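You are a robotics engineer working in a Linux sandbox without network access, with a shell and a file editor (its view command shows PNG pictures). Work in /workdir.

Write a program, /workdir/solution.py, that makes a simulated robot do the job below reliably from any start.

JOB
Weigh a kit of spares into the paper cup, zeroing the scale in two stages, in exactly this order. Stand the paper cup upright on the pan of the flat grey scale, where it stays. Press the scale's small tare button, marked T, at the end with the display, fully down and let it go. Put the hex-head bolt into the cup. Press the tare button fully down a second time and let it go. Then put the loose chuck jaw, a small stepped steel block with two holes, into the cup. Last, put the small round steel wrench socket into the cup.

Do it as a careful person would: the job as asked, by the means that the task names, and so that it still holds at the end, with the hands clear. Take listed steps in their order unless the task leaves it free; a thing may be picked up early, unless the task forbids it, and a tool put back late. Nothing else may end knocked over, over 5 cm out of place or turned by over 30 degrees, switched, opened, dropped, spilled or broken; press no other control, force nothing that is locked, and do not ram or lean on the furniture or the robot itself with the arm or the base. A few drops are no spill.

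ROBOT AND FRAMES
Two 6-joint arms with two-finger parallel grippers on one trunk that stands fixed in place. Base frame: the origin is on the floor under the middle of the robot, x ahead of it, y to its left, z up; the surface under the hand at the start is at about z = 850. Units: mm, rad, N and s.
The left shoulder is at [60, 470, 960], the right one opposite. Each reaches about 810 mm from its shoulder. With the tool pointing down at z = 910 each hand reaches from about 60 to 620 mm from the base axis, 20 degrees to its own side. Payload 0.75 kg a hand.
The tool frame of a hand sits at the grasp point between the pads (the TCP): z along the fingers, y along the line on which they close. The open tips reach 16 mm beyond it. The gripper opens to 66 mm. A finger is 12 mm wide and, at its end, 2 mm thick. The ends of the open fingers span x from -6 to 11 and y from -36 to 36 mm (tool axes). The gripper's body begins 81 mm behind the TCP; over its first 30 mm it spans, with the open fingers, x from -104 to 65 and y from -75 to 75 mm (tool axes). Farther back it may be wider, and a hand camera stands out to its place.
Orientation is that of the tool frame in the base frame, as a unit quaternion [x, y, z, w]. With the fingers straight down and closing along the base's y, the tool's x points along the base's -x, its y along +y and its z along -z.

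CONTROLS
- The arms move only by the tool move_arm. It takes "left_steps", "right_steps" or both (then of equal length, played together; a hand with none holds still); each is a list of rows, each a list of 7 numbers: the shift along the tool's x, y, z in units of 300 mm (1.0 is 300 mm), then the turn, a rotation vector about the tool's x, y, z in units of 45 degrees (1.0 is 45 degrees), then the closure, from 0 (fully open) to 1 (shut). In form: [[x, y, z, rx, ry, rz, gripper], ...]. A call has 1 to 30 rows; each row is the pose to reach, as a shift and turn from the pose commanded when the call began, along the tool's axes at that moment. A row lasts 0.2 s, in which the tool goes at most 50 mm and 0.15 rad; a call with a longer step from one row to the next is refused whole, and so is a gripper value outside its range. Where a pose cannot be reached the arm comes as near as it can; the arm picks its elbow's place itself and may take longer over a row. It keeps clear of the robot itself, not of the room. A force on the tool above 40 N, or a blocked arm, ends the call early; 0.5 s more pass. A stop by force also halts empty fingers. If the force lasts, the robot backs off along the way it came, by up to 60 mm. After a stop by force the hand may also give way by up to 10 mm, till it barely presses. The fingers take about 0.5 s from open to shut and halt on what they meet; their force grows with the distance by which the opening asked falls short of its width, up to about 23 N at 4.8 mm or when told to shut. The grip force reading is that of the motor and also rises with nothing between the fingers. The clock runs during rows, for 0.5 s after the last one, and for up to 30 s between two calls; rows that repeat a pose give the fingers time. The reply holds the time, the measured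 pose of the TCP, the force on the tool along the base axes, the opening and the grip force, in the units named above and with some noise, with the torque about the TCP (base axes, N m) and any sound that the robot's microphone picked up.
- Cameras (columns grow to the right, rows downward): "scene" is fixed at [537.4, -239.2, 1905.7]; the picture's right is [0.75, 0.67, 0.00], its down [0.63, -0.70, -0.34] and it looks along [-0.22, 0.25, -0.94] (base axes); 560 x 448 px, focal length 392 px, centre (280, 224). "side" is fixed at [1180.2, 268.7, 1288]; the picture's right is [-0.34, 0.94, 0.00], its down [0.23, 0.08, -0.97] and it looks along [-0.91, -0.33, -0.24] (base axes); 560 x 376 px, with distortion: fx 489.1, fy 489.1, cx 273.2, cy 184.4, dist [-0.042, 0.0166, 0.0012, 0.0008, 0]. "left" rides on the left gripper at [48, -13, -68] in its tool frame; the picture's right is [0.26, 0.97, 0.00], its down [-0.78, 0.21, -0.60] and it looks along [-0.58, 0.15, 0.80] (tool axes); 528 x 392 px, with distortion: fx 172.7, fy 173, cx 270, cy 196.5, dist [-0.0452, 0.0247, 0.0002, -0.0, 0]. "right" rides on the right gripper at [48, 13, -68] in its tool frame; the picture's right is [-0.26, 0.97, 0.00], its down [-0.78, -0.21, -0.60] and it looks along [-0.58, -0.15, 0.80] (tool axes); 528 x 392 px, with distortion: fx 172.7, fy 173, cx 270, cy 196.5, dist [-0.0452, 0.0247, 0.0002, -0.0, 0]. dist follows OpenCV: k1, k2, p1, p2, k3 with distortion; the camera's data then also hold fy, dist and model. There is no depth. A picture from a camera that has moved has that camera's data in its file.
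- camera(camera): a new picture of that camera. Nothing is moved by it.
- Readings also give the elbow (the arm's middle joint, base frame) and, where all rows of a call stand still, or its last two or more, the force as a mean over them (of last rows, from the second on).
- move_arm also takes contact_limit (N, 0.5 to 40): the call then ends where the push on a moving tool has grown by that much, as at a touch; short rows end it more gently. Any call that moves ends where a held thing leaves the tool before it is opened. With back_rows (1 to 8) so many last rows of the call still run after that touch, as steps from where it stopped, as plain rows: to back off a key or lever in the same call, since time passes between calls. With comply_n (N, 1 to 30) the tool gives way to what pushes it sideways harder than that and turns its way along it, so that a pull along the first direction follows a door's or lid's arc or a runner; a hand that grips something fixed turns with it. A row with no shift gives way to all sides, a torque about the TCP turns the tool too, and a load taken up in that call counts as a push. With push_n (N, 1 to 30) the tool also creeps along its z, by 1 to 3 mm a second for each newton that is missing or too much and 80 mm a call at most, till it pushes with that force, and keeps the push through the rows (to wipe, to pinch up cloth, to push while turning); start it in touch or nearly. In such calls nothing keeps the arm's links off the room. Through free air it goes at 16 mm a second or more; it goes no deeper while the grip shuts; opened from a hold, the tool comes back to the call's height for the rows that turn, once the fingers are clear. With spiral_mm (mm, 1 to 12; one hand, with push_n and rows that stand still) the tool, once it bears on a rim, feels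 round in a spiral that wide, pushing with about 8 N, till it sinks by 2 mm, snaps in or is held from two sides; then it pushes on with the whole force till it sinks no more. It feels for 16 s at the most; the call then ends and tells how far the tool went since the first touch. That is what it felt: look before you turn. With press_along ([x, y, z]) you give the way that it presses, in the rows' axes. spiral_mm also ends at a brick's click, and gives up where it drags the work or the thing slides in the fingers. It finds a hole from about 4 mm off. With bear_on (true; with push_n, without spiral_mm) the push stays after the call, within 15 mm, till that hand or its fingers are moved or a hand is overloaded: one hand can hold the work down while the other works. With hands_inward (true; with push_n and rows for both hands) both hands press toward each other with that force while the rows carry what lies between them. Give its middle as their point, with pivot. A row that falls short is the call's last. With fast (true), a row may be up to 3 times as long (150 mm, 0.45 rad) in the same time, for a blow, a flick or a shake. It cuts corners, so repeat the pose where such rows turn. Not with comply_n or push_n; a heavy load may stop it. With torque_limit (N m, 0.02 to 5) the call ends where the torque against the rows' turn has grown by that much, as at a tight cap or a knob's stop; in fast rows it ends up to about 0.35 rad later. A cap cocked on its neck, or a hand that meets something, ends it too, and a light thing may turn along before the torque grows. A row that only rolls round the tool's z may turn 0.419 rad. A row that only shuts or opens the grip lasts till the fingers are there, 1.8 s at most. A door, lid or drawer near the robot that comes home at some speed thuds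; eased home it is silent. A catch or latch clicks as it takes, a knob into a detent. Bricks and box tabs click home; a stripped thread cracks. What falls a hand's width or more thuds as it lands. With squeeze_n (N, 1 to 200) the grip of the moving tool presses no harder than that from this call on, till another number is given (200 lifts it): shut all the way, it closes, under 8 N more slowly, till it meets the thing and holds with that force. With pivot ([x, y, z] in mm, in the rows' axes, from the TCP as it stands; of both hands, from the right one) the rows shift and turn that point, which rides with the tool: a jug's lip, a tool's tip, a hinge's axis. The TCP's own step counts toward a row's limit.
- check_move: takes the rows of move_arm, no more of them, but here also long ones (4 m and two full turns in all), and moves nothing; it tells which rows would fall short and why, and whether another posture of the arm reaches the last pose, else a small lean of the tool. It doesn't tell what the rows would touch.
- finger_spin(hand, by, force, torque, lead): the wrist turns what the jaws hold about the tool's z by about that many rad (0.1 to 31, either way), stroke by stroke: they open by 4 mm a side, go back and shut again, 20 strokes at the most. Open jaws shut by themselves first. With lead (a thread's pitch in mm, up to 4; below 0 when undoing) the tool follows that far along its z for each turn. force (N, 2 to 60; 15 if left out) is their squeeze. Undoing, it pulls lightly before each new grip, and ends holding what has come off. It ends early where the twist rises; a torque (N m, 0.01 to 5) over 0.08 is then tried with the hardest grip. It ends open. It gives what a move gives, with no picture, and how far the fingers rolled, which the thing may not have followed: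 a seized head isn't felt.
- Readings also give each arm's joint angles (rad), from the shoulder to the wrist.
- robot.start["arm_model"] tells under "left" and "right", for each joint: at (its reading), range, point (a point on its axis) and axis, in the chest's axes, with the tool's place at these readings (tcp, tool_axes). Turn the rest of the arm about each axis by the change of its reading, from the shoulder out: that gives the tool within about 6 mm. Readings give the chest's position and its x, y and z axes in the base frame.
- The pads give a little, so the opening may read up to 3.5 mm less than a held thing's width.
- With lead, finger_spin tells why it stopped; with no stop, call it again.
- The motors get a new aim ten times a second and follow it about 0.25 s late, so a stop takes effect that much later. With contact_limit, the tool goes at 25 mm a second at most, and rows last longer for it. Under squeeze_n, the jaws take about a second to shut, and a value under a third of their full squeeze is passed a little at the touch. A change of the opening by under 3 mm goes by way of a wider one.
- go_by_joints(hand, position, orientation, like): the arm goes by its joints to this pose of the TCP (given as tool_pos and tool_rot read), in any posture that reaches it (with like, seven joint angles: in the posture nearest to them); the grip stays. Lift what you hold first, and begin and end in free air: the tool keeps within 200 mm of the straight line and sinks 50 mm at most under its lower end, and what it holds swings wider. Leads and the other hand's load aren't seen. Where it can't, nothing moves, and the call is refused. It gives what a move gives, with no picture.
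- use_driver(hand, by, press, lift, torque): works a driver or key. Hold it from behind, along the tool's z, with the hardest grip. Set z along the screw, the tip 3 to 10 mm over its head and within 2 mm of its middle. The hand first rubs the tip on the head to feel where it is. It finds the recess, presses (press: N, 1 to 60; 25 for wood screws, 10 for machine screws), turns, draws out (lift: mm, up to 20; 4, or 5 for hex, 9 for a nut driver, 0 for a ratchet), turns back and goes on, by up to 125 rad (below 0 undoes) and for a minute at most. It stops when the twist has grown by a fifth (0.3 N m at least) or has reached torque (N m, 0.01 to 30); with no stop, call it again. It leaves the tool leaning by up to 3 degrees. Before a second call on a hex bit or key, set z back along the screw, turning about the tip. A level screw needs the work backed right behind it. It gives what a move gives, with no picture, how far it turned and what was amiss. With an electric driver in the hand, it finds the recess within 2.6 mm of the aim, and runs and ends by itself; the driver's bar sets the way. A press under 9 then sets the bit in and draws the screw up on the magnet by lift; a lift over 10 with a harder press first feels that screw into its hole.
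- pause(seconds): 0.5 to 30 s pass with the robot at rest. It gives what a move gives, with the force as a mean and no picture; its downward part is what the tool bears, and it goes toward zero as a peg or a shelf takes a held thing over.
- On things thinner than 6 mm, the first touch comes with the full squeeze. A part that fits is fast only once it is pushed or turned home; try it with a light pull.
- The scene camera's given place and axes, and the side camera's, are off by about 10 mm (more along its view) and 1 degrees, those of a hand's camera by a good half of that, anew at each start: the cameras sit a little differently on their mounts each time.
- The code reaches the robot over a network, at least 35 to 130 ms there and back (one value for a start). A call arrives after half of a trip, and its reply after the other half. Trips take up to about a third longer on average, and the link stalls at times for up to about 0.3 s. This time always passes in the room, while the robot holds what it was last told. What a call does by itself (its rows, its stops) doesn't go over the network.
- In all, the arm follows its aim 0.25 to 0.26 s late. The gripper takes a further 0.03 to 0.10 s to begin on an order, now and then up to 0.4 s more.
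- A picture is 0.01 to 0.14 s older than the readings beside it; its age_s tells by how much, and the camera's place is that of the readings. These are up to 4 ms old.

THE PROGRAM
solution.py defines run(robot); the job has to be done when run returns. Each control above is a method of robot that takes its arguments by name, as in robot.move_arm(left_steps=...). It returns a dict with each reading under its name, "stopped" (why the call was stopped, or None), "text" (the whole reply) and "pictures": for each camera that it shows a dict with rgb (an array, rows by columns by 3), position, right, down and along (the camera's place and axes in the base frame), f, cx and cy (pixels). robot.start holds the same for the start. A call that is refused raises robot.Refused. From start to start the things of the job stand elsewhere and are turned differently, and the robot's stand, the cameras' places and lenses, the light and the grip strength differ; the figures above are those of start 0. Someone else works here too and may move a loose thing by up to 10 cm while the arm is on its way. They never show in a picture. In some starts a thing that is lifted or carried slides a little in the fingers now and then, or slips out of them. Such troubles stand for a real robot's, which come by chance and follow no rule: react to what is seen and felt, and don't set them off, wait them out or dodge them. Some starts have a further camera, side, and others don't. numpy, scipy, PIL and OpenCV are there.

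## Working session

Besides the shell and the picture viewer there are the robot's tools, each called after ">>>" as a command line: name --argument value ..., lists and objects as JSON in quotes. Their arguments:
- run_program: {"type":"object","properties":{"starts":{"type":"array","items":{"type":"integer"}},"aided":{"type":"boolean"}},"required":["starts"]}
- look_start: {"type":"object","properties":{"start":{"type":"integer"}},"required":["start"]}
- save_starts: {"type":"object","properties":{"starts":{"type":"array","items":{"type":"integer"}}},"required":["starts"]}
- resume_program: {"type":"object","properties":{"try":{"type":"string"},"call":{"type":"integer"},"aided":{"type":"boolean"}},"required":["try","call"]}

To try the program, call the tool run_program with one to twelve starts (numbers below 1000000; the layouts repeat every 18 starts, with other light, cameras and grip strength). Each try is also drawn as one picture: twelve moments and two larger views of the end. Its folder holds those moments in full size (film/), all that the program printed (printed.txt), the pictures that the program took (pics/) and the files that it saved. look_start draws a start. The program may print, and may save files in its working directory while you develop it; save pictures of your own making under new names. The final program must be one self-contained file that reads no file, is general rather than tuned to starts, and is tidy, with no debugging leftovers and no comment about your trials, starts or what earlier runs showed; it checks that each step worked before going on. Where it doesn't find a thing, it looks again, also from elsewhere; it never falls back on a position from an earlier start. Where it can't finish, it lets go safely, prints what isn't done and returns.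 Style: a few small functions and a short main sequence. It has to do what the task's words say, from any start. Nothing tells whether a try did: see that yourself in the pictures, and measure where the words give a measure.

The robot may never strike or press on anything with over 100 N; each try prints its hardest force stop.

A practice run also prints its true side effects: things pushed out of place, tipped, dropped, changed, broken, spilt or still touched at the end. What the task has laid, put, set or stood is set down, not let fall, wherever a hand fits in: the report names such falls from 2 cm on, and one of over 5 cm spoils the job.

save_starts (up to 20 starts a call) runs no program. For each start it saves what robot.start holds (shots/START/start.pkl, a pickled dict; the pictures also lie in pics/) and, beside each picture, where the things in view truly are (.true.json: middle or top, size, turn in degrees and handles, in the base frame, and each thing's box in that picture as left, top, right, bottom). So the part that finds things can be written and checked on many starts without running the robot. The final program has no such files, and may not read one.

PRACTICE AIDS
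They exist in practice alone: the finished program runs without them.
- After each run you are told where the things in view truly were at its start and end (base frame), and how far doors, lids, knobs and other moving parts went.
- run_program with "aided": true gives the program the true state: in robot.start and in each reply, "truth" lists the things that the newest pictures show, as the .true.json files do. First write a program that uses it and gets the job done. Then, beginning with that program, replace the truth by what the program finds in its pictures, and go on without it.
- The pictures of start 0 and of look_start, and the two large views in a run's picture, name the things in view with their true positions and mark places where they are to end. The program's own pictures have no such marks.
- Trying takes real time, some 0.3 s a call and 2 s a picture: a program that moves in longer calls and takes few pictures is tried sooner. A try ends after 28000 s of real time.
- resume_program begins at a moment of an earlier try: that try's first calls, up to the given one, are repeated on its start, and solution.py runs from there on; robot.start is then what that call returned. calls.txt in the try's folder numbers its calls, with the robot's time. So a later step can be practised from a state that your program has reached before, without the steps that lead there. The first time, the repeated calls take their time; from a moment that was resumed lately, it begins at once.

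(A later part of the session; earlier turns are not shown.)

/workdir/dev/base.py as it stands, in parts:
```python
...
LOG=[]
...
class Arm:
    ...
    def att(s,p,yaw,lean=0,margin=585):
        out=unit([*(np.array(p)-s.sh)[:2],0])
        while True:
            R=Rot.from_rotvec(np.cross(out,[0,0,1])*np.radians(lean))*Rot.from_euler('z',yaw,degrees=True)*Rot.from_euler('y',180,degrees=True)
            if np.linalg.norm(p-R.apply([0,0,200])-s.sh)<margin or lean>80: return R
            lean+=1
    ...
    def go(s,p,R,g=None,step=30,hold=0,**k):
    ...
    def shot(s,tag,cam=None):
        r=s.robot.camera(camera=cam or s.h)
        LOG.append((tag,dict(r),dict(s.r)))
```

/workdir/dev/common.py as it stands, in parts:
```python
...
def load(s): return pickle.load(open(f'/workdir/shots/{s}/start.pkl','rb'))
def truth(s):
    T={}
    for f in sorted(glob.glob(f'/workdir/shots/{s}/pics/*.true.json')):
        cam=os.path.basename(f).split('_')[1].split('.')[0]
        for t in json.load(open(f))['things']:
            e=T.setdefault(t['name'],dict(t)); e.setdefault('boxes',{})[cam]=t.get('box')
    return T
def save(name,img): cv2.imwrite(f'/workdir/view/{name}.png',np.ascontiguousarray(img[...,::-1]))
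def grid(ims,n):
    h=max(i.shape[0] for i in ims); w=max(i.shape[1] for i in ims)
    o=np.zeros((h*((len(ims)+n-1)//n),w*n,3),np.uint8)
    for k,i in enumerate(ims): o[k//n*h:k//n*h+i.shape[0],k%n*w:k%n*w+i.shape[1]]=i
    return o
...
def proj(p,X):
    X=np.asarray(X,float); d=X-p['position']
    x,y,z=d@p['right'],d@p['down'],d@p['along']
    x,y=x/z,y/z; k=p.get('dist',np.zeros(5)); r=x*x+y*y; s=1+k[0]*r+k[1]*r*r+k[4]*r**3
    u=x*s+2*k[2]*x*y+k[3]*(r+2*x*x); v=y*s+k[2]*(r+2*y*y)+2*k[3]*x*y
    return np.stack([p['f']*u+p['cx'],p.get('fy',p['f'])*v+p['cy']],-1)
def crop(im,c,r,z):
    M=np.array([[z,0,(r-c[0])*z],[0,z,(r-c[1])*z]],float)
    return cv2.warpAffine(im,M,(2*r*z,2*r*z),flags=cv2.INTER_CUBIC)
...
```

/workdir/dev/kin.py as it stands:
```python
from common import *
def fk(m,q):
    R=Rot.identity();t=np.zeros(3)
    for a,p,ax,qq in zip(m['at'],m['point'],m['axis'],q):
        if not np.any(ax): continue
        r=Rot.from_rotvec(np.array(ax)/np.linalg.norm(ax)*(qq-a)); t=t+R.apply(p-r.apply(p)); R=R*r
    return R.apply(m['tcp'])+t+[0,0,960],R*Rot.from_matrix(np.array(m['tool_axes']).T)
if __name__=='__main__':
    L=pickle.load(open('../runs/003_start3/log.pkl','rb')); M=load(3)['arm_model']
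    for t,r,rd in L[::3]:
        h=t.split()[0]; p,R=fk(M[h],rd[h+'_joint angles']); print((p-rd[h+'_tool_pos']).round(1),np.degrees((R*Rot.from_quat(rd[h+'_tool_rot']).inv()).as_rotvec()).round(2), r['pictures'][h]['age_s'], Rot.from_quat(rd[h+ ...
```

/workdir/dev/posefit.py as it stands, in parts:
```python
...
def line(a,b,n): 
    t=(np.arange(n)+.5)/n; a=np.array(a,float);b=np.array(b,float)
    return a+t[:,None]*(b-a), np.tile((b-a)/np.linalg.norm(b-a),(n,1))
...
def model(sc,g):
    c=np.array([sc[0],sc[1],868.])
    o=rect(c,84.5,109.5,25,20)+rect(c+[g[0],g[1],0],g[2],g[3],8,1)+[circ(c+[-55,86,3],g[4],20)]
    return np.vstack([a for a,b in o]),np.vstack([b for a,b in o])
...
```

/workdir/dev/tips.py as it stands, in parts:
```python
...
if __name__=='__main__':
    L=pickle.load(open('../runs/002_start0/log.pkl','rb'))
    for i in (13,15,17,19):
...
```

```bash
cd /workdir/dev; cat > fingerfit.py <<'E'
from posefit import *
NOM={'left':1,'right':-1}
def toolcam(p,rd,h):
    R=Rot.from_quat(rd[h+'_tool_rot']); q=dict(p); s=NOM[h]
    q['position']=np.array([48,-13*s,-68.]); q['right']=np.array([.256*s,.9667,0]); q['along']=np.array([-.577,.153*s,.802]); q['down']=np.cross(q['along'],q['right']); return q
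def fmodel(g,gap=66):
    o=[]
    for s in (1,-1):
        y=gap/2+.5
        a=np.array([g[0],s*y,16]); b=np.array([-5,s*y,16])
        o+=[line(a,b,8),line(a,a+[g[1],s*g[2],-20],12),line(b,b+[g[3],s*g[4],-20],12)]
    return np.vstack([a for a,b in o]),np.vstack([b for a,b in o])
def snap(g,q,X,Tn,reach):
    u=proj(q,X); t=proj(q,X+Tn*.1)-u; t/=np.linalg.norm(t,axis=1)[:,None]; n=t[:,::-1]*[1,-1]
    s=np.arange(-reach-1,reach+1.1,.25); P=u[:,None]+s[None,:,None]*n[:,None]
    v=map_coordinates(g,[P[...,1],P[...,0]],order=1)
    e=gaussian_filter((v[:,4:]-v[:,:-4])**2,(0,2)); return u+s[2:-2][e.argmax(1)][:,None]*n,n
def ffit(gray,q,g):
    X,Tn=fmodel(g); G=gaussian_filter(gray,.7); gx,gy=cv2.Sobel(np.log(G+10),-1,1,0),cv2.Sobel(np.log(G+10),-1,0,1)
    gx,gy=gaussian_filter(gx,1),gaussian_filter(gy,1)
    u=proj(q,X); t=proj(q,X+Tn*.1)-u; t/=np.linalg.norm(t,axis=1)[:,None]; n=t[:,::-1]*[1,-1]
    D=np.mgrid[-14:14.1:1,-14:14.1:1,-16:16.1:2].reshape(3,-1).T
    U=np.round(proj(q,X-D[:,None])).astype(int); sc=np.minimum(np.abs(gx[U[...,1],U[...,0]]*n[:,0]+gy[U[...,1],U[...,0]]*n[:,1]),1.5).mean(1)
    d=D[sc.argmax()]
    for reach in (3,2,2):
        tg,n=snap(G,q,X-d,Tn,reach); r=least_squares(lambda d:((proj(q,X-d)-tg)*n).sum(1),d,loss='soft_l1',f_scale=.5); d=r.x
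    return d,tg,n,r.fun
if __name__=='__main__':
    g=np.array([5,6,3,-1,0.])
    V=[]
    for s in range(20):
        d=load(s)
        for h in NOM: V.append((s,h,d['pictures'][h]['rgb'].astype('f4').mean(-1),toolcam(d['pictures'][h],d,h)))
    for it in range(3):
        F=[ffit(gr,q,g) for s,h,gr,q in V]
        def f(x):
            X,_=fmodel(np.r_[x[:4],0]); return np.concatenate([((proj(v[3],X-x[4+3*i:7+3*i])-F[i][1])*F[i][2]).sum(1) for i,v in enumerate(V)])
        r=least_squares(f,np.r_[g[:4],np.concatenate([a[0] for a in F])],loss='soft_l1',f_scale=.3); g=np.r_[r.x[:4],0]; print(g.round(2),np.median(np.abs(r.fun)))
    D=np.array([a[0] for a in F]); print(np.c_[D[::2],D[1::2],np.array([np.std(a[3]) for a in F]).reshape(-1,2)].round(1)); print(D[::2].mean(0),D[1::2].mean(0),D.std(0))
E
time python3 fingerfit.py
```

```text
[ 5.41  4.32  8.3  -3.17  0.  ] 0.26049032637876407
[ 5.38  3.32 11.32 -3.9   0.  ] 0.28047084790346366
[ 5.38  3.31 11.12 -3.96  0.  ] 0.25774049554877715
[[-10.1   5.3  -0.4  -4.4   0.2   6.    0.9   0.4]
 [ -4.4   8.2  -2.   -7.2  -2.   -1.    0.4   0.4]
 [ -6.5  -8.3  -8.7  -2.3   1.8   7.2   0.9   0.7]
 [ -8.   -3.4   7.9  -3.6  -2.3   0.5   0.6   0.3]
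 [-11.4   2.8  -4.4  -3.2   6.5   2.6   0.2   1.1]
 [  2.1   1.5 -10.6  -5.1  -4.    5.2   0.4   0.4]
 [-10.7   5.7  -0.6  -3.5  -2.7   1.8   1.    0.4]
 [  1.8   2.4  -4.4  -8.9   5.3  -3.7   0.5   0.6]
 [ -4.9  -6.8  -4.   -7.9   1.2  -5.4   0.6   0.4]
 [-11.2   1.4  -2.4  -4.9  -1.3  -1.6   0.5   0.9]
 [ -2.6  -7.2   5.9  -6.4   3.7  -5.9   1.    0.4]
 [ -4.7   2.7  -0.4   2.9  -2.1  -4.7   0.4   0.4]
 [  2.8   0.4  -5.4  -7.8  -3.6   5.9   0.9   0.2]
 [ -8.3  -3.4  -1.   -9.5   2.6   1.2   0.5   0.4]
 [  5.6  -2.  -11.8  -1.7   4.4  -8.6   0.3   0.5]
 [-11.9   2.7   6.6  -7.9   0.8   1.    0.2   0.5]
 [ -2.4   8.6  -4.5  -1.6  -1.2  -9.1   0.5   0.3]
 [ -6.5   1.9   5.6   3.7   0.3   2.3   0.7   0.4]
 [-10.   -2.4   8.8  -6.8  -2.8  -2.3   0.6   0.3]
 [ -7.3   4.3  -5.9 -11.2   0.2   9.4   0.6   0.5]]
[-5.42303283  0.72257956 -1.58571327] [-4.86172034  0.25135156  0.03511891] [4.48901907 3.94431728 5.53460412]
real	0m30.989s
user	0m30.275s
sys	0m3.453s
```

```bash
cd /workdir/dev; cat > jointfit.py <<'E'
from fingerfit import *
from kin import fk
np.set_printoptions(suppress=True,linewidth=200)
out=pickle.load(open('poses.pkl','rb')); G=np.array([5.38,3.3,11,-3.9,0]); g=[3,86,29,12,9.7]
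def tview(p,q,d,tp,R):
    v=dict(p); v['position']=tp+R.apply(q['position']+d+[5,0,0])
    for k in ('right','down','along'): v[k]=R.apply(q[k]/np.linalg.norm(q[k]))
    return v
J=[0,1,3,4,5,6]
for s in (0,3,5):
    L=pickle.load(open(f'../runs/003_start{s}/log.pkl','rb')); sc=truth(s)['parts scale']['centre']; X,Tn=model(sc,g); M=load(s)['arm_model']
    for h in ('right','left'):
        idx=[i for i,l in enumerate(L) if l[0].startswith(h)]
        gray=np.max([L[i][1]['pictures'][h]['rgb'].astype('f4').mean(-1) for i in idx],0)
        q=toolcam(L[idx[0]][1]['pictures'][h],L[idx[0]][2],h); d=ffit(gray,q,G)[0]
        good=[i for i in idx if out[s,i][3]>55]; obs={i:(out[s,i][4],*out[s,i][5]) for i in good}
        def view(i,x,mode):
            rd=L[i][2]; qq=np.array(rd[h+'_joint angles']); tp=np.array(rd[h+'_tool_pos']); R=Rot.from_quat(rd[h+'_tool_rot'])
            if mode=='joint':
                q2=qq.copy(); q2[J]+=np.radians(x[:6]); a,A=fk(M[h],qq); b,B=fk(M[h],q2); tp=tp+b-a+x[6:9]; R=B*A.inv()*R
            else: R=Rot.from_rotvec(np.radians(x[:3]))*R*Rot.from_rotvec(np.radians(x[3:6])); tp=tp+x[6:9]
            return tview(L[i][1]['pictures'][h],q,d,tp,R)
        for mode,wp in (('joint',1),('joint',.02),('const',.02)):
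            x=np.zeros(9); ob=dict(obs)
            for it in range(4):
                f=lambda x:np.concatenate([w*((proj(view(i,x,mode),X)-tg)*n).sum(1) for i,(w,tg,n) in ob.items()]+[x[:6]/5,x[6:]*wp*10])
                r=least_squares(f,x,loss='cauchy',f_scale=1); x=r.x
                ob={}
                for i in idx:
                    _,w,_,_,(tg,n)=fit(view(i,x,mode),np.zeros(3),X,Tn,np.zeros(6),(3,)); ob[i]=(w,tg,n)
            W=np.concatenate([o[0] for o in ob.values()]); res=f(x)[:-9][W>.9]
            print(s,h,mode,wp,'cam',(d+[5,0,0]).round(1),'x',x.round(1),'res50/80',np.percentile(np.abs(res),[50,80]).round(2))
            if mode=='joint' and wp<1: pickle.dump({i:view(i,x,mode) for i in idx},open(f'cal_{s}_{h}.pkl','wb'))
E
time python3 jointfit.py
```

```text
0 right joint 1 cam [0.5 0.1 6.1] x [ 1.   0.1 -0.4 -1.9 -1.1  0.4 -0.1  0.   0. ] res50/80 [0.75 1.62]
0 right joint 0.02 cam [0.5 0.1 6.1] x [ 0.7  1.1 -0.7 -2.2 -1.5  0.4 -5.9  1.8  7.8] res50/80 [0.75 1.5 ]
0 right const 0.02 cam [0.5 0.1 6.1] x [-0.8 -2.5  3.3  0.  -0.8  3.   0.6  4.8  0.7] res50/80 [0.75 1.5 ]
0 left joint 1 cam [-5.   5.4 -0.2] x [ 1.5  0.1 -0.6 -4.4 -1.6 -2.6 -8.1 -4.3  0. ] res50/80 [0.75 2.17]
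0 left joint 0.02 cam [-5.   5.4 -0.2] x [ 1.5  1.2 -0.2 -4.1 -2.3 -2.5 -6.3 -2.2 12.8] res50/80 [0.75 2.  ]
0 left const 0.02 cam [-5.   5.4 -0.2] x [ 1.9 -4.1 -5.2  0.6 -1.1 -1.6  1.7 -5.2  0.2] res50/80 [0.75 2.  ]
3 right joint 1 cam [ 1.3 -2.4  0.7] x [ 0.1  0.2 -0.8 -1.5  2.   4.1 -0.   3.5  0. ] res50/80 [0.75 1.75]
3 right joint 0.02 cam [ 1.3 -2.4  0.7] x [ 0.1  1.4 -0.5 -1.3  1.2  4.2  1.2  1.4 13.1] res50/80 [0.75 1.5 ]
3 right const 0.02 cam [ 1.3 -2.4  0.7] x [-2.5 -0.3  0.4 -0.1 -0.9  4.6 -0.3 -3.2 -0. ] res50/80 [0.75 2.06]
3 left joint 1 cam [-3.1 -3.4  7.9] x [ 2.   0.6 -0.5 -6.3  0.9  0.2  5.9 -8.3  0. ] res50/80 [0.75 2.  ]
3 left joint 0.02 cam [-3.1 -3.4  7.9] x [ 1.8  2.  -0.  -6.1 -0.   0.4  5.5 -7.9 14.3] res50/80 [0.75 1.75]
3 left const 0.02 cam [-3.1 -3.4  7.9] x [ 3.8 -5.  -5.7 -0.3 -1.  -4.2  3.9  1.  -7.1] res50/80 [1.   3.34]
5 right joint 1 cam [-0.2 -4.1  5.5] x [-0.3 -0.1 -0.   0.5 -0.1 -1.2 -0.   0.   0. ] res50/80 [0.75 2.  ]
5 right joint 0.02 cam [-0.2 -4.1  5.5] x [ 0.2  1.3  0.6  0.8 -1.  -1.   5.4 -3.4 16.6] res50/80 [0.75 1.75]
5 right const 0.02 cam [-0.2 -4.1  5.5] x [-0.   1.4  0.6 -0.2 -0.8 -0.7  4.3 -0.2  0. ] res50/80 [0.5  1.25]
5 left joint 1 cam [  7.    1.5 -10.5] x [ 1.1 -0.2 -0.2 -2.7 -1.2  3.8 -0.  -5.3  0. ] res50/80 [0.75 2.  ]
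5 left joint 0.02 cam [  7.    1.5 -10.5] x [ 0.9  1.4  0.1 -2.5 -2.3  3.8 -2.2 -3.3 15.6] res50/80 [0.75 1.75]
5 left const 0.02 cam [  7.    1.5 -10.5] x [-0.4 -2.  -2.6 -0.4 -1.1 -5.6  3.4 -4.6 -0.4] res50/80 [0.75 2.  ]
real	1m0.527s
user	1m31.134s
sys	0m0.755s
```

```bash
cd /workdir/dev; cat > lag.py <<'E'
from kin import *
import re,sys
from scipy.optimize import least_squares
np.set_printoptions(suppress=True,linewidth=200)
J=[0,1,3,4,5,6]
def ik(m,p,R,q0):
    def f(x):
        q=np.array(q0,float);q[J]=x; a,A=fk(m,q); return np.r_[a-p,200*(A*R.inv()).as_rotvec()]
    q=np.array(q0,float); q[J]=least_squares(f,q[J]).x; return q
if __name__=='__main__':
  from base import Arm
  class Rb: pass
  for s in (0,5):
    L=pickle.load(open(f'../runs/003_start{s}/log.pkl','rb')); d=load(s); M=d['arm_model']; sc=truth(s)['parts scale']['centre']; rb=Rb(); rb.start=d
    prev=None
    for t,r,rd in L[:13]:
        h,dx,dy,dz,yaw,lean=t.split(); sg=1 if h=='right' else -1; A=Arm(rb,h)
        p=np.array([sc[0]+int(dx),sc[1]+int(dy)*sg,850+int(dz)],float); R=A.att(p,int(yaw)*sg,int(lean))
        q=np.array(rd[h+'_joint angles']); qc=ik(M[h],p,R,q); qm=ik(M[h],np.array(rd[h+'_tool_pos']),Rot.from_quat(rd[h+'_tool_rot']),q)
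        if prev is not None: print('move',np.degrees(qc-prev)[J].round(0),'lag',np.degrees(qc-qm)[J].round(2), rd[h+'_wrist_force'])
        prev=qc
E
python3 lag.py
```

```text
move [  0.   0.  -0.  -0.   0. -45.] lag [ 0.    0.38 -0.22 -0.32 -0.01 -0.44] [-0.5, -0.3, 3.6]
move [  0.   0.  -0.  -0.  -0. -45.] lag [ 0.06  0.24  0.03 -0.33 -0.12 -0.16] [-1.0, -1.3, 2.6]
move [-5.  6.  0. -0.  5. -5.] lag [-0.12  0.68 -0.32 -0.4   0.39 -0.01] [-5.5, -3.7, 0.0]
move [ -0. -16.  29.   0. -31.  30.] lag [ 0.29 -1.5   0.05 -0.56 -0.07  0.36] [18.1, 15.5, 3.8]
move [ -0.  16. -29.   0.  31.  60.] lag [-0.15  0.59 -0.73 -0.13  0.32  0.29] [-22.3, -19.5, -10.3]
move [  6.   1.   1.   0. -24.   6.] lag [ 0.28  0.42  0.42 -0.44 -0.47  0.43] [4.4, 5.6, 7.2]
move [  0.   0.  -0.  -0.   0. -45.] lag [ 0.23  0.33 -0.01 -0.35 -0.09 -0.12] [-11.8, -14.0, -5.0]
move [-10.   3.   2.  -0.  20. -35.] lag [-0.03  0.49  0.26 -0.72  0.23 -0.03] [0.8, 2.6, 4.5]
move [-0. -0.  0.  0. -0. 50.] lag [-0.02  0.19  0.21 -0.61 -0.31  0.23] [-9.9, -8.1, -0.6]
move [  1. -18.  14.  -0.   4. -29.] lag [ 0.35 -1.44  0.04 -0.54  0.36 -0.02] [18.0, 15.3, 5.9]
move [  5. -10.  15.   0.  -5.   5.] lag [ 0.39 -1.04 -0.29 -0.56  0.19  0.43] [14.6, 14.0, 6.8]
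move [  3.  18. -32.   0.   0.   8.] lag [ 0.33  0.19  0.02 -0.45 -0.33  0.33] [-18.2, -21.5, -13.7]
move [  0.   0.  -0.  -0.   0. -45.] lag [-0.05 -0.49  0.43 -0.24 -0.17 -0.08] [5.9, 8.9, 5.8]
move [  0.   0.  -0.  -0.  -0. -45.] lag [ 0.05 -0.31  0.3  -0.31 -0.31 -0.03] [-11.8, -15.4, -10.9]
move [ -6.  -4.  19.  -0. -13.  -6.] lag [-0.12 -1.73  0.2  -0.15 -0.42 -0.12] [15.6, 21.2, 5.4]
move [ -0. -14.  24.   0. -30.  30.] lag [ 0.24 -1.38 -0.1  -0.33  0.19  0.44] [13.9, 14.8, 2.9]
move [ -0.  14. -24.   0.  30.  60.] lag [-0.18  0.63 -0.6  -0.05  0.38  0.28] [-12.0, -13.1, -6.0]
move [  6.  11. -18.   0.  -6.   6.] lag [ 0.29  0.31  0.03 -0.29 -0.61  0.15] [-14.7, -22.2, -7.1]
move [  0.   0.  -0.  -0.   0. -45.] lag [ 0.07  0.22  0.06 -0.08 -0.15 -0.22] [-11.4, -17.6, -6.7]
move [-10. -10.  25.  -0.  -2. -35.] lag [-0.06 -1.67 -0.15 -0.51  0.28 -0.19] [17.2, 18.8, 1.8]
move [-0. -0.  0.  0. -0. 50.] lag [ 0.02 -1.58 -0.14 -0.19  0.04  0.55] [1.4, 3.8, -5.8]
move [  2. -16.   7.  -0.   9. -28.] lag [ 0.34 -1.7   0.5  -0.47  0.02 -0.13] [15.2, 13.7, 4.6]
move [ 7. -8. 10.  0. -3.  7.] lag [ 0.21 -1.08 -0.15 -0.39  0.02  0.27] [11.8, 14.4, 6.0]
move [  1.  26. -44.   0.  15.   6.] lag [ 0.11  1.21 -1.76 -0.2   0.84  0.24] [-14.2, -21.4, -13.3]
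```

```bash
cd /workdir; cat dev/base.py > solution.py; cat >> solution.py <<'E'
def run(robot):
    T={t['name']:t for t in robot.start['truth']}
    R=Arm(robot,'right');L=Arm(robot,'left')
    L.go([280,420,1150],L.att([280,420,1150],0))
    p=np.array([560,-230,1010.])
    sd=robot.start['pictures']['side']['position']; yaw=np.degrees(np.arctan2(sd[1]-p[1],sd[0]-p[0]))
    for y,g in ((yaw,.7),(yaw+90,.7)):
        R.go(p,R.att(p,y),g,hold=2); R.shot(f'side {y}','side')
    R.go([280,-420,1150],R.att([280,-420,1150],0))
    c=np.array(T['paper cup']['centre'])
    for yaw,off,z in ((-40,[-60,60,0],1090),(-40,[0,0,0],1050),(-40,[0,0,0],1000)):
        p=np.array([c[0],c[1],z])+off; L.go(p,L.att(p,yaw),hold=1); L.shot(f'cup {z}')
    pickle.dump(LOG,open('log.pkl','wb'))
E
```

```text
(no output)
```

>>> run_program --starts '[17]' --aided true

```text
start 17: the program ran to its end; ended at 20 s after 12 calls; force stops 0; side effects: none; picture: runs/004_start17/film.png
truly, at the start (base frame, mm): paper cup middle [330.0, 203.0, 906.0], turned -28.0 degrees; parts scale pan top [375.0, -18.0, 868.0], turned 180.0 degrees; parts scale tare button middle [320.0, 86.0, 869.0], slid to -0.0 (shut 0.0, open 2.0); bolt middle [479.0, -306.0, 859.0], turned 19.0 degrees; spare chuck jaw middle [312.0, -182.0, 868.0], turned 144.0 degrees; socket middle [305.0, -324.0, 864.0], turned 141.0 degrees; parts scale middle [375.0, 0.0, 859.0], turned 180.0 degrees
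truly, at the end (base frame, mm): paper cup middle [330.0, 203.0, 906.0], turned -28.0 degrees; parts scale pan top [375.0, -18.0, 868.0], turned 180.0 degrees; parts scale tare button middle [320.0, 86.0, 869.0], slid to -0.0 (shut 0.0, open 2.0); bolt middle [479.0, -306.0, 859.0], turned 19.0 degrees; spare chuck jaw middle [312.0, -182.0, 868.0], turned 144.0 degrees; socket middle [305.0, -324.0, 864.0], turned 141.0 degrees; parts scale middle [375.0, 0.0, 859.0], turned 180.0 degrees; left table drawer middle [432.0, 140.0, 726.0], slid to 0.0 (shut 0.0, open 320.0); parts tray middle [612.0, 175.0, 867.0], turned -90.0 degrees; raw casting middle [540.0, 427.0, 898.0], turned -87.0 degrees; machined pump housing middle [670.0, 244.0, 898.0], turned -87.0 degrees; hex key middle [525.0, -550.0, 852.0], turned -78.0 degrees; raw casting middle [670.0, 424.0, 898.0], turned -94.0 degrees; parts tray middle [612.0, 495.0, 867.0], turned -90.0 degrees; machined pump housing middle [652.0, -450.0, 894.0], turned -114.0 degrees
truly, parts that move: parts scale tare button slides from 0 (shut) to 2 (open) mm: -0 at the start, -0 to -0 on the way, -0 at the end; right table drawer slides from 0 (shut) to 320 (open) mm: 0 at the start, 0 to 0 on the way, 0 at the end; left table drawer slides from 0 (shut) to 320 (open) mm: 0 at the start, 0 to 0 on the way, 0 at the end
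left want [ 280.  420. 1150.] err [ 2.  -0.2 -2. ] [-0.5  0.2  0.2] [11.1, -3.2, 7.6] 66.1 None 3.0 5.49
right want [ 560. -230. 1010.] err [-0.3  0.3  2.9] [ 0.1  0.2 -0.3] [-24.6, -11.4, -8.6] 20.2 None 6.1 5.79
right want [ 560. -230. 1010.] err [0.3 0.4 0.2] [ 0.3  0.3 -0.2] [8.7, 4.3, 6.2] 20.2 None 10.3 6.25
right want [ 280. -420. 1150.] err [ 4.4  0.5 -1.3] [0.2 0.3 0.3] [10.9, 3.6, 7.9] 20.2 None 14.1 5.94
left want [ 270.  263. 1090.] err [-4.1  4.4  0.7] [-0.4  0.2  0.5] [-7.7, 9.3, -7.6] 66.1 None 16.3 2.94
left want [ 330.  203. 1050.] err [-3.6  4.2  2.8] [-0.3  0.2  0.4] [-8.4, 10.0, -4.3] 66.1 None 18.1 1.7
left want [ 330.  203. 1000.] err [-0.9  0.4  7.2] [-0.8 -0.3  0.2] [2.3, -0.6, 7.4] 66.1 None 19.5 1.28
```

```bash
cd /workdir/dev; python3 -c "
from common import *
L=pickle.load(open(sorted(glob.glob('../runs/*_start17/log.pkl'))[-1],'rb'))
ims=[]
for t,r,rd in L[:2]:
    p=r['pictures']['side']; tp=np.array(rd['right_tool_pos']); R=Rot.from_quat(rd['right_tool_rot']); print(p['position'],p['f'],rd['right_finger_gap'])
    ax=[0,1,0] if not ims else [1,0,0]
    a,b=np.meshgrid(np.arange(-110,110,.3),np.arange(-150,40,.3)); X=tp+R.apply((a[...,None]*ax+b[...,None]*[0,0,1]).reshape(-1,3)).reshape(*a.shape,3)
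    uv=proj(p,X).astype('f4'); im=cv2.remap(p['rgb'],uv[...,0],uv[...,1],cv2.INTER_CUBIC); im=(255*(im/255)**.55).astype('u1')
    for k in range(-100,101,20): cv2.line(im,(int((k+110)/.3),0),(int((k+110)/.3),1000),(255,0,0) if k==0 else (0,120,255),1)
    for k in range(-140,41,20): cv2.line(im,(0,int((k+150)/.3)),(1000,int((k+150)/.3)),(255,0,0) if k==0 else (0,120,255),1)
    ims.append(im)
save('a',grid(ims,2)); save('b',grid([r['pictures']['left']['rgb'] for t,r,rd in L[2:]],3))
"
```

```text
[1066.4 -200.5 1380. ] 420.6 20.2
[1066.4 -200.5 1380. ] 420.6 20.2
```

View /workdir/view/a.png

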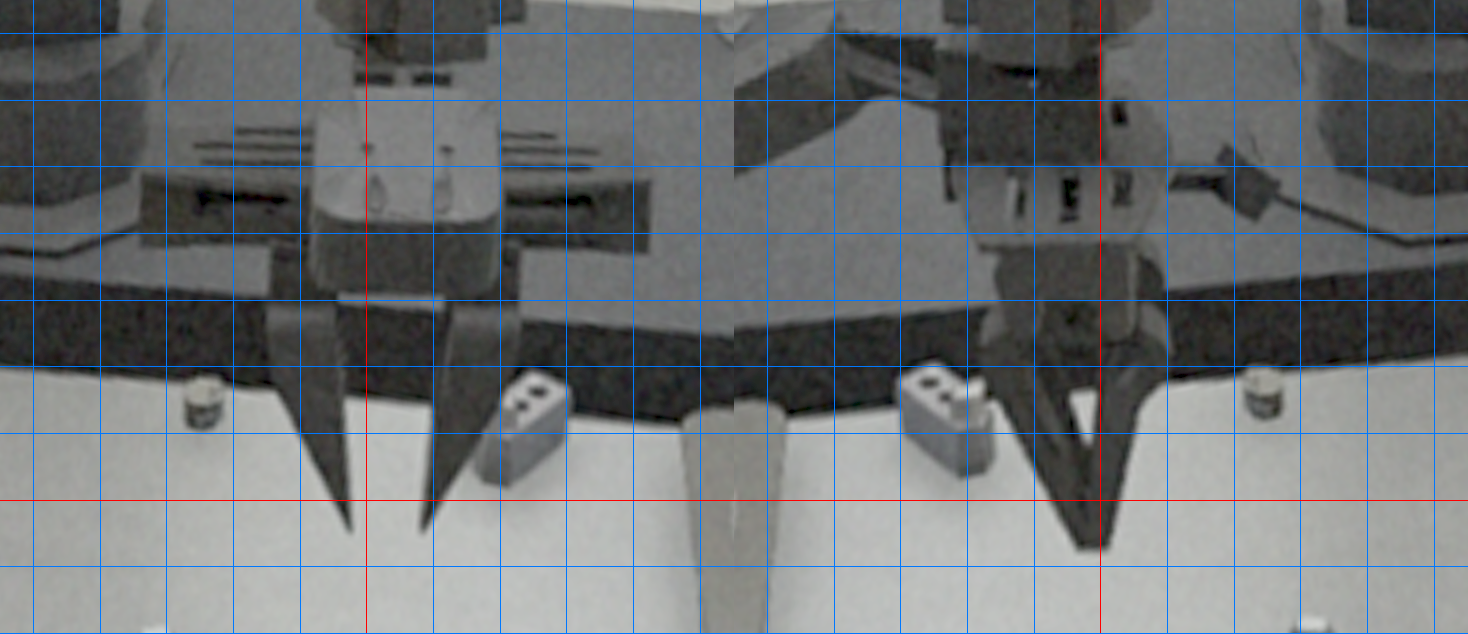

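View /workdir/view/b.png

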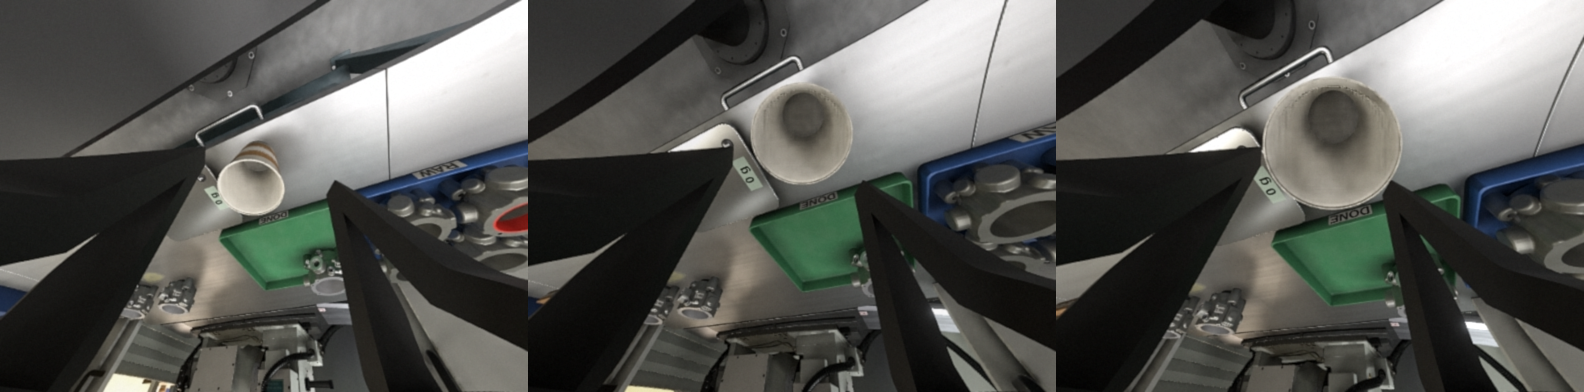

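```bash
cd /workdir/dev; cat > vis.py <<'E'
import cv2
import numpy as np
from scipy.ndimage import gaussian_filter, map_coordinates
from scipy.optimize import least_squares
from scipy.spatial import ConvexHull
from scipy.spatial.transform import Rotation as Rot

BENCH = 850.0
UP = np.array([0.0, 0.0, 1.0])
norm = np.linalg.norm


def unit(v):
    return v / norm(v, axis=-1, keepdims=True)


def ring(radius, z, x=0.0, y=0.0, n=16):
    a = np.arange(n) * 2 * np.pi / n
    return np.c_[x + radius * np.cos(a), y + radius * np.sin(a), np.full(n, z)]


def prism(outline, *levels):
    return np.array([(p[0], p[1], z) for p in outline for z in levels])


def edges(pieces, step):
    rows = []
    for corners in pieces:
        hull = ConvexHull(corners)
        for i, k in np.ndindex(hull.neighbors.shape):
            j = hull.neighbors[i, k]
            a, b = corners[np.delete(hull.simplices[i], k)]
            faces = hull.equations[[i, j], :3]
            if i < j and faces[0] @ faces[1] < 0.9999:
                n = max(1, round(norm(b - a) / step))
                rows += [(a + (b - a) * (t + 0.5) / n, unit(b - a), *faces) for t in range(n)]
    return np.array(rows)


def placed(shape, pose):
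    pose = np.asarray(pose, float)[..., None, None, :]
    c, s = np.cos(pose[..., 3]), np.sin(pose[..., 3])
    x, y, z = np.moveaxis(shape, -1, 0)
    out = np.stack(np.broadcast_arrays(c * x - s * y, s * x + c * y, z), -1)
    out[..., :1, :] += pose[..., :3]
    return out


class View:
    def __init__(self, picture):
        self.picture = picture
        self.position = picture["position"]
        self.axes = np.array([picture[k] for k in ("right", "down", "along")])
        image = np.sqrt(picture["rgb"].astype("f4") + 8)
        slope = [gaussian_filter(image, (s, s, 0), order=(0, 1, 0)) + 1j * gaussian_filter(image, (s, s, 0), order=(1, 0, 0)) for s in (0.8, 2.5)]
        field = ((slope[0] - slope[1]) ** 2).mean(-1)
        self.field = gaussian_filter(field, 0.6)
        self.floor = max(0.04 ** 2, 6 * np.median(abs(self.field)))
        self.sharp = self.field / (abs(self.field) + self.floor)
        self.soft = gaussian_filter(self.sharp, 1.2)
        self.open = np.pad(np.ones(np.subtract(field.shape, 6), bool), 3)

    def project(self, points):
        p = self.picture
        local = (points - self.position) @ self.axes.T
        z = (local[..., 0] + 1j * local[..., 1]) / np.maximum(local[..., 2], 1)
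        k, r2 = p.get("dist", (0, 0)), np.minimum(abs(z) ** 2, 4)
        return p["f"] * z * (1 + k[0] * r2 + k[1] * r2 ** 2) + p["cx"] - 0.5 + 1j * (p["cy"] - 0.5)

    def at(self, image, px):
        h, w = image.shape[:2]
        return image[np.clip(np.rint(px.imag), 0, h - 1).astype(int), np.clip(np.rint(px.real), 0, w - 1).astype(int)]

    def trace(self, shape):
        point, tangent, face1, face2 = np.moveaxis(shape, -2, 0)
        sight = self.position - point
        front1, front2 = (face1 * sight).sum(-1) > 0, (face2 * sight).sum(-1) > 0
        drawn = (front1 != front2) | front1 & ((face1 * face2).sum(-1) < 0.85)
        px = self.project(point)
        normal = 1j * (self.project(point + 0.1 * tangent) - px) + 1e-9
        return px, normal / abs(normal), drawn

    def score(self, shape, field):
        px, normal, drawn = self.trace(shape)
        seen = drawn & self.at(self.open, px)
        match = (self.at(field, px) / normal ** 2).real
        return (match * seen).sum(-1) / np.maximum(seen.sum(-1), 0.7 * drawn.sum(-1) + 1)

    def snap(self, shape, reach):
        px, normal, drawn = self.trace(shape)
        steps = np.arange(-reach, reach + 0.1, 0.2)
        probe = px[:, None] + normal[:, None] * steps
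        match = (map_coordinates(self.field, [probe.imag, probe.real], order=1) / normal[:, None] ** 2).real
        best = (gaussian_filter(match, (0, 2)) * np.exp(-(steps / reach) ** 2)).argmax(1)
        strength = np.maximum(match[np.arange(len(px)), best], 0)
        weight = strength / (strength + self.floor) * drawn * self.at(self.open, px)
        return px + normal * steps[best], weight / normal


def fit(scene, start, spread, reaches=(4, 3, 2)):
    x = np.array(start, float)
    for reach in reaches:
        found = [view.snap(shape, reach) for view, shape in scene(x)]

        def misfit(x):
            gaps = [((view.project(shape[:, 0]) - px) * across).real for (view, shape), (px, across) in zip(scene(x), found)]
            return np.concatenate([*gaps, (x - start) / spread])

        x = least_squares(misfit, x, loss="soft_l1", f_scale=0.5, x_scale=spread, max_nfev=8).x
    return x
E
cat >> common.py <<'E'
np.set_printoptions(suppress=True,linewidth=200,precision=2)
def overlay(v,shapes,c=None,r=50,z=4):
    P=[v.trace(s) for s in shapes]
    if c is None: c=P[0][0].mean()
    im=crop(v.picture['rgb'],(c.real,c.imag),r,z)
    for px,n,d in P:
        for q in px[d]: cv2.circle(im,(int(round((q.real-c.real+r)*z)),int(round((q.imag-c.imag+r)*z))),1,(255,0,0),-1)
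    return im
E
cat > geom.py <<'E'
from common import *
from vis import *
import copy
from kin import fk
J=[0,1,3,4,5,6]
def toolaxes(h):
    s=1 if h=='left' else -1; r=unit(np.array([.256*s,.9667,0])); a=unit(np.array([-.577,.153*s,.802])); return np.array([48,-13*s,-68.]),np.array([r,np.cross(a,r),a])
def calview(p,rd,h,M,x,d):
    qq=np.array(rd[h+'_joint angles']); tp=np.array(rd[h+'_tool_pos']); R=Rot.from_quat(rd[h+'_tool_rot'])
    q2=qq.copy(); q2[J]+=np.radians(x[:6]); a,A=fk(M[h],qq); b,B=fk(M[h],q2); tp=tp+b-a+x[6:9]; R=B*A.inv()*R
    v=View(p); c,ax=toolaxes(h); v.position=tp+R.apply(c+d); v.axes=R.apply(ax); return v
def jaw(g):
    L,W,H,c,h1,h2,hr,s0,s1,sw,H2,nose=g
    body=[(L,W),(L,-W),(c,W),(c,-W),(-L,nose),(-L,-nose)]
    step=[(s0,W),(s0,-W),(s0+2.5,0),(s1,sw),(s1,-sw)]
    return edges([prism(body,0,H),prism(step,H,H2),prism(ring(hr,0,h1,n=10),H-.1,H),prism(ring(hr,0,h2,n=10),H-.1,H)],3)
def bolt(g):
    R,hl,r,L,t=g
    head=prism(ring(R,0,n=6),-L,-L+hl)[:,[2,0,1]]; sh=prism(ring(r,0,n=16),-L+hl,L)[:,[2,0,1]]
    T=Rot.from_euler('y',t,degrees=True)
    return edges([T.apply(head),T.apply(sh)],3)
def socket(g): return edges([prism(ring(g[0],0,n=20),0,g[1])],3)
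if __name__=='__main__':
    L=pickle.load(open('../runs/002_start0/log.pkl','rb')); M=load(0)['arm_model']; T=truth(0)
    x=np.array([0.7,1.1,-0.7,-2.2,-1.5,0.4,-5.9,1.8,7.8]); d=np.array([.5,.1,6.1])
    V=[calview(r['pictures']['right'],rd,'right',M,x,d) for t,r,rd in L[:14]]
    ims=[]
    for name,sh,z,idx in (('spare chuck jaw',jaw([25,10.5,26,-19,0,14,4.7,-12,-22,3,36,.5]),850,(10,9,3,11)),('bolt',bolt([9.8,7,5,29,4]),857,(8,7,12,11)),('socket',socket([10,14]),850,(12,11,10,9))):
        t=T[name]
        for i in idx:
            v=V[i]; p0=np.r_[t['centre'][:2],z,np.radians(t['yaw'])]
            G=p0+np.c_[np.mgrid[-10:10.1,-10:10.1].reshape(2,-1).T,np.zeros((441,2))]; p=G[v.score(placed(sh,G),v.sharp).argmax()]
            p=fit(lambda p:[(v,placed(sh,p))],p,np.array([10,10,.3,.1]),(2,2)); print(name,i,p-p0,v.score(placed(sh,p),v.sharp).round(2))
            ims.append(overlay(v,[placed(sh,p)]))
    save('a',grid(ims,4))
E
python3 geom.py
```

```text
spare chuck jaw 10 [-0.2   1.09  0.54  0.01] 0.75
spare chuck jaw 9 [-0.39  1.19  0.03  0.01] 0.74
spare chuck jaw 3 [-1.13 -3.41 -0.26  0.01] 0.65
spare chuck jaw 11 [ 1.2   3.79 -0.03 -0.03] 0.71
bolt 8 [1.08 1.01 0.01 0.01] 0.64
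bolt 7 [ 0.24  1.55 -0.02  0.  ] 0.61
bolt 12 [ 8.41  0.48 -0.06  0.  ] 0.44
bolt 11 [ 2.68  1.92 -0.02 -0.02] 0.45
socket 12 [ 1.79  0.58 -0.03  0.08] 0.72
socket 11 [ 0.1   1.39 -0.01  0.03] 0.94
socket 10 [-0.89 -4.52 -0.02  0.01] 0.83
socket 9 [-0.82 -2.82 -0.05 -0.02] 0.74
```

View /workdir/view/a.png

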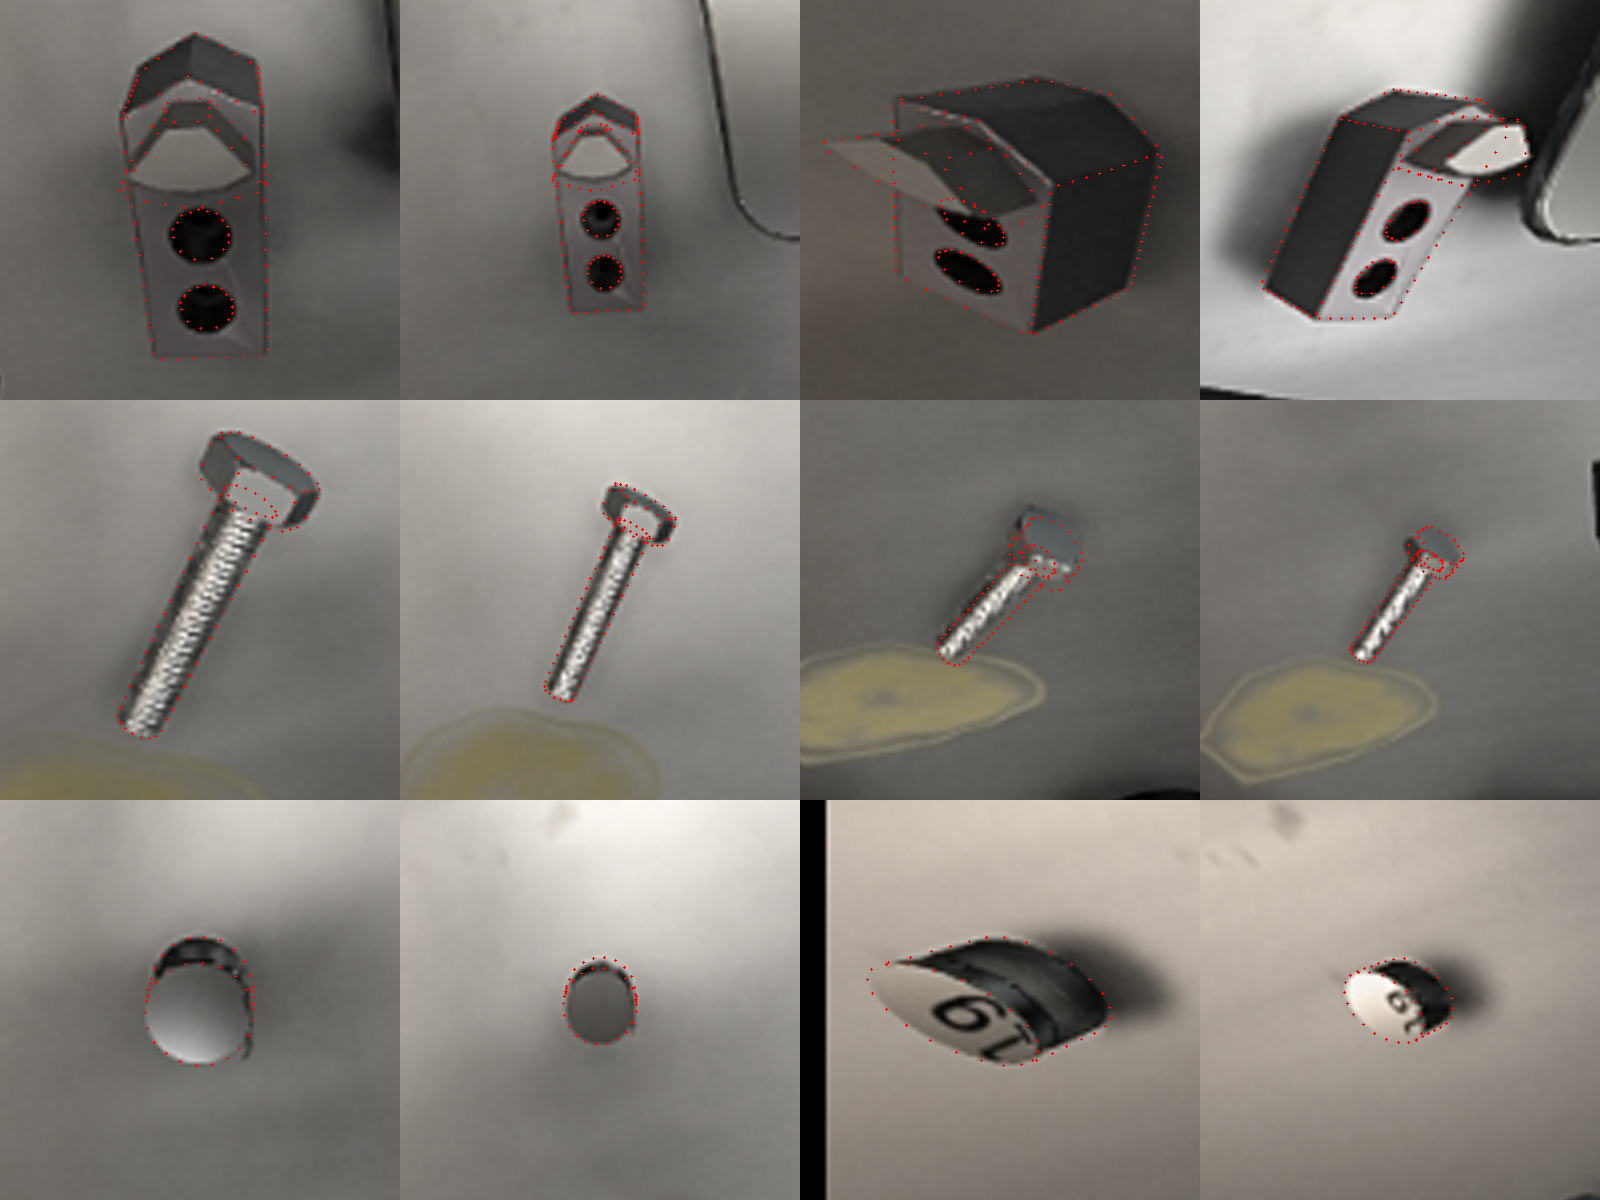

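```bash
cd /workdir/dev; cat > geom2.py <<'E'
from geom import *
def finger(g,gap,s):
    a,b,c,d,e=g; y=gap/2+.5
    return np.array([(5.2,y,0),(-5.2,y,0),(5.2,y+e,0),(-5.2,y+e,0),(5.2+a,y+c,-22),(-5.2-b,y+c,-22),(5.2+a,y+d,-22),(-5.2-b,y+d,-22)])*[1,s,1]
def fshape(g,gap=66):
    a,b,c,d,e=g; rows=[]
    for s in (1,-1):
        y=gap/2+.5; P=np.array([(5.2+a,y+d,-20),(5.2,y,0),(-5.2,y,0),(-5.2-b,y+c,-20)])*[1,s,1]
        for p,q in zip(P,P[1:]): rows+=[(p+(q-p)*t,unit(q-p),UP,-UP) for t in np.linspace(.1,.9,8)]
    return np.array(rows)
V=[]
for s in range(20):
    d=load(s)
    for h in ('left','right'):
        v=View(d['pictures'][h]); c,ax=toolaxes(h); v.position=c-[5,0,16]; v.axes=ax; V.append(v)
g=np.array([3.3,3.9,0,11,0]); G=np.c_[np.mgrid[-14:14.1:1.5,-14:14.1:1.5,-16:16.1:2].reshape(3,-1).T]; G=np.c_[G,np.zeros(len(G))]
sh=fshape(g); D=[]
for v in V:
    p=G[v.score(placed(sh,G),v.soft).argmax()][:3]; D.append(fit(lambda p:[(v,placed(sh,np.r_[p,0]))],p,np.full(3,20.),(3,2)))
D=np.array(D)
x=fit(lambda x:[(v,placed(fshape([x[0],x[1],x[2],x[3],0]),np.r_[x[4+3*i:7+3*i],0])) for i,v in enumerate(V[:16])],np.r_[g[:4],D[:16].ravel()],np.r_[[2]*4,[5]*48],(2,2))
print(x[:4]); sh=fshape([*x[:4],0]); S=[]
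for i,v in enumerate(V):
    D[i]=fit(lambda p:[(v,placed(sh,np.r_[p,0]))],D[i],np.full(3,20.),(2,2)); S.append(v.score(placed(sh,np.r_[D[i],0]),v.sharp))
print(np.array(S),D[::2].mean(0),D[1::2].mean(0),np.abs(D).max(0))
# cup and scale
def cup(g): return edges([np.r_[ring(g[0],0,n=32),ring(g[1],112,n=32)]],8)
def rounded(hx,hy,r): return np.array([p+np.sign(p)*[hx-r,hy-r] for p in r*np.c_[np.cos(a:=(np.arange(16)+.5)*np.pi/8),np.sin(a)]/np.cos(np.pi/16)])
def box(x,y,hx,hy): return [(x+i*hx,y+j*hy) for i in(-1,1) for j in (-1,1)]
def scale(g): return edges([prism(rounded(g[0],g[1],g[2]),17.9,18),prism(box(g[3],g[4],g[5],g[6]),18,18.1),prism(ring(g[7],0,-55,86),20.9,21)],8)
ims=[]
L=pickle.load(open('../runs/003_start5/log.pkl','rb')); T=truth(5); C={**pickle.load(open('cal_5_left.pkl','rb')),**pickle.load(open('cal_5_right.pkl','rb'))}
def mk(i):
    v=View(C[i]); return v
g0=np.array([84.5,109.5,18,3,86,29,12,9.7]); idx=[1,2,3,8,12,14,15,16,21]; W=[mk(i) for i in idx]
for v in W: v.open&=cv2.dilate(cv2.morphologyEx((v.picture['rgb'].mean(-1)<45).astype('u1'),cv2.MORPH_OPEN,np.ones((7,7))),np.ones((9,9)))==0
sh0=scale(g0)
def sc(g):
    s=scale(g); return s if len(s)==len(sh0) else sh0
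def defo(g):
    s=sh0.copy(); P=s[:,0]; o=P[:,2]<18.001; dsp=(abs(P[:,0]-3)<30)&(abs(P[:,1]-86)<13)&(P[:,2]<19); b=P[:,2]>20; o&=~dsp
    P[o,:2]*=g[:2]/g0[:2]; P[dsp,:2]=(P[dsp,:2]-g0[3:5])*g[5:7]/g0[5:7]+g[3:5]; P[b,:2]=(P[b,:2]-[-55,86])*g[7]/g0[7]+[-55,86]; return s
p0=np.r_[T['parts scale']['centre'][:2],850,0]
x=fit(lambda x:[(v,placed(defo(x[:8]),x[8+4*i:12+4*i])) for i,v in enumerate(W)],np.r_[g0,np.tile(p0,len(W))],np.r_[.05,.05,1,3,3,3,3,3,np.tile([5,5,5,.05],len(W))],(3,2,2))
print(x[:8],x[8:].reshape(-1,4)-p0)
for i in (3,7): ims.append(overlay(W[i],[placed(defo(x[:8]),x[8+4*i:12+4*i])],r=110,z=2))
cs=cup([29,44.5]); p0=np.r_[T['paper cup']['centre'][:2],850,0]
for i in range(26):
    v=mk(i); s=v.score(placed(cs,p0),v.soft); px=v.project(p0[:3]+56*UP)
    if s>.2 and 40<px.real<490 and 30<px.imag<330 and len(ims)<8:
        p=fit(lambda p:[(v,placed(cs,p))],p0,np.array([10,10,2,.01]),(4,2)); print(i,p-p0,v.score(placed(cs,p),v.sharp)); ims.append(overlay(v,[placed(cs,p)],r=55,z=4))
L=pickle.load(open('../runs/002_start0/log.pkl','rb'))
for k,v in enumerate([View(load(15)['pictures']['side']),View(load(13)['pictures']['side'])]):
    p0=np.r_[truth((15,13)[k])['paper cup']['centre'][:2],850,0]; G=p0+np.c_[np.mgrid[-30:31:30,-30:31,-30:31].reshape(3,-1).T,np.zeros(3*61*61)]; p=G[v.score(placed(cs,G),v.sharp).argmax()]
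    p=fit(lambda p:[(v,placed(cs,p))],p,np.array([30,10,10,.01]),(2,2)); ims.append(overlay(v,[placed(cs,p)],r=55,z=4))
save('a',grid(ims[:2]+ims[-6:],4))
E
time python3 geom2.py
```

```text
  File "/workdir/dev/geom2.py", line 28
    def rounded(hx,hy,r): return np.array([p+np.sign(p)*[hx-r,hy-r] for p in r*np.c_[np.cos(a:=(np.arange(16)+.5)*np.pi/8),np.sin(a)]/np.cos(np.pi/16)])
                                                                                            ^^^^^^^^^^^^^^^^^^^^^^^^^^^^^
SyntaxError: assignment expression cannot be used in a comprehension iterable expression

real	0m0.056s
user	0m0.043s
sys	0m0.005s
```

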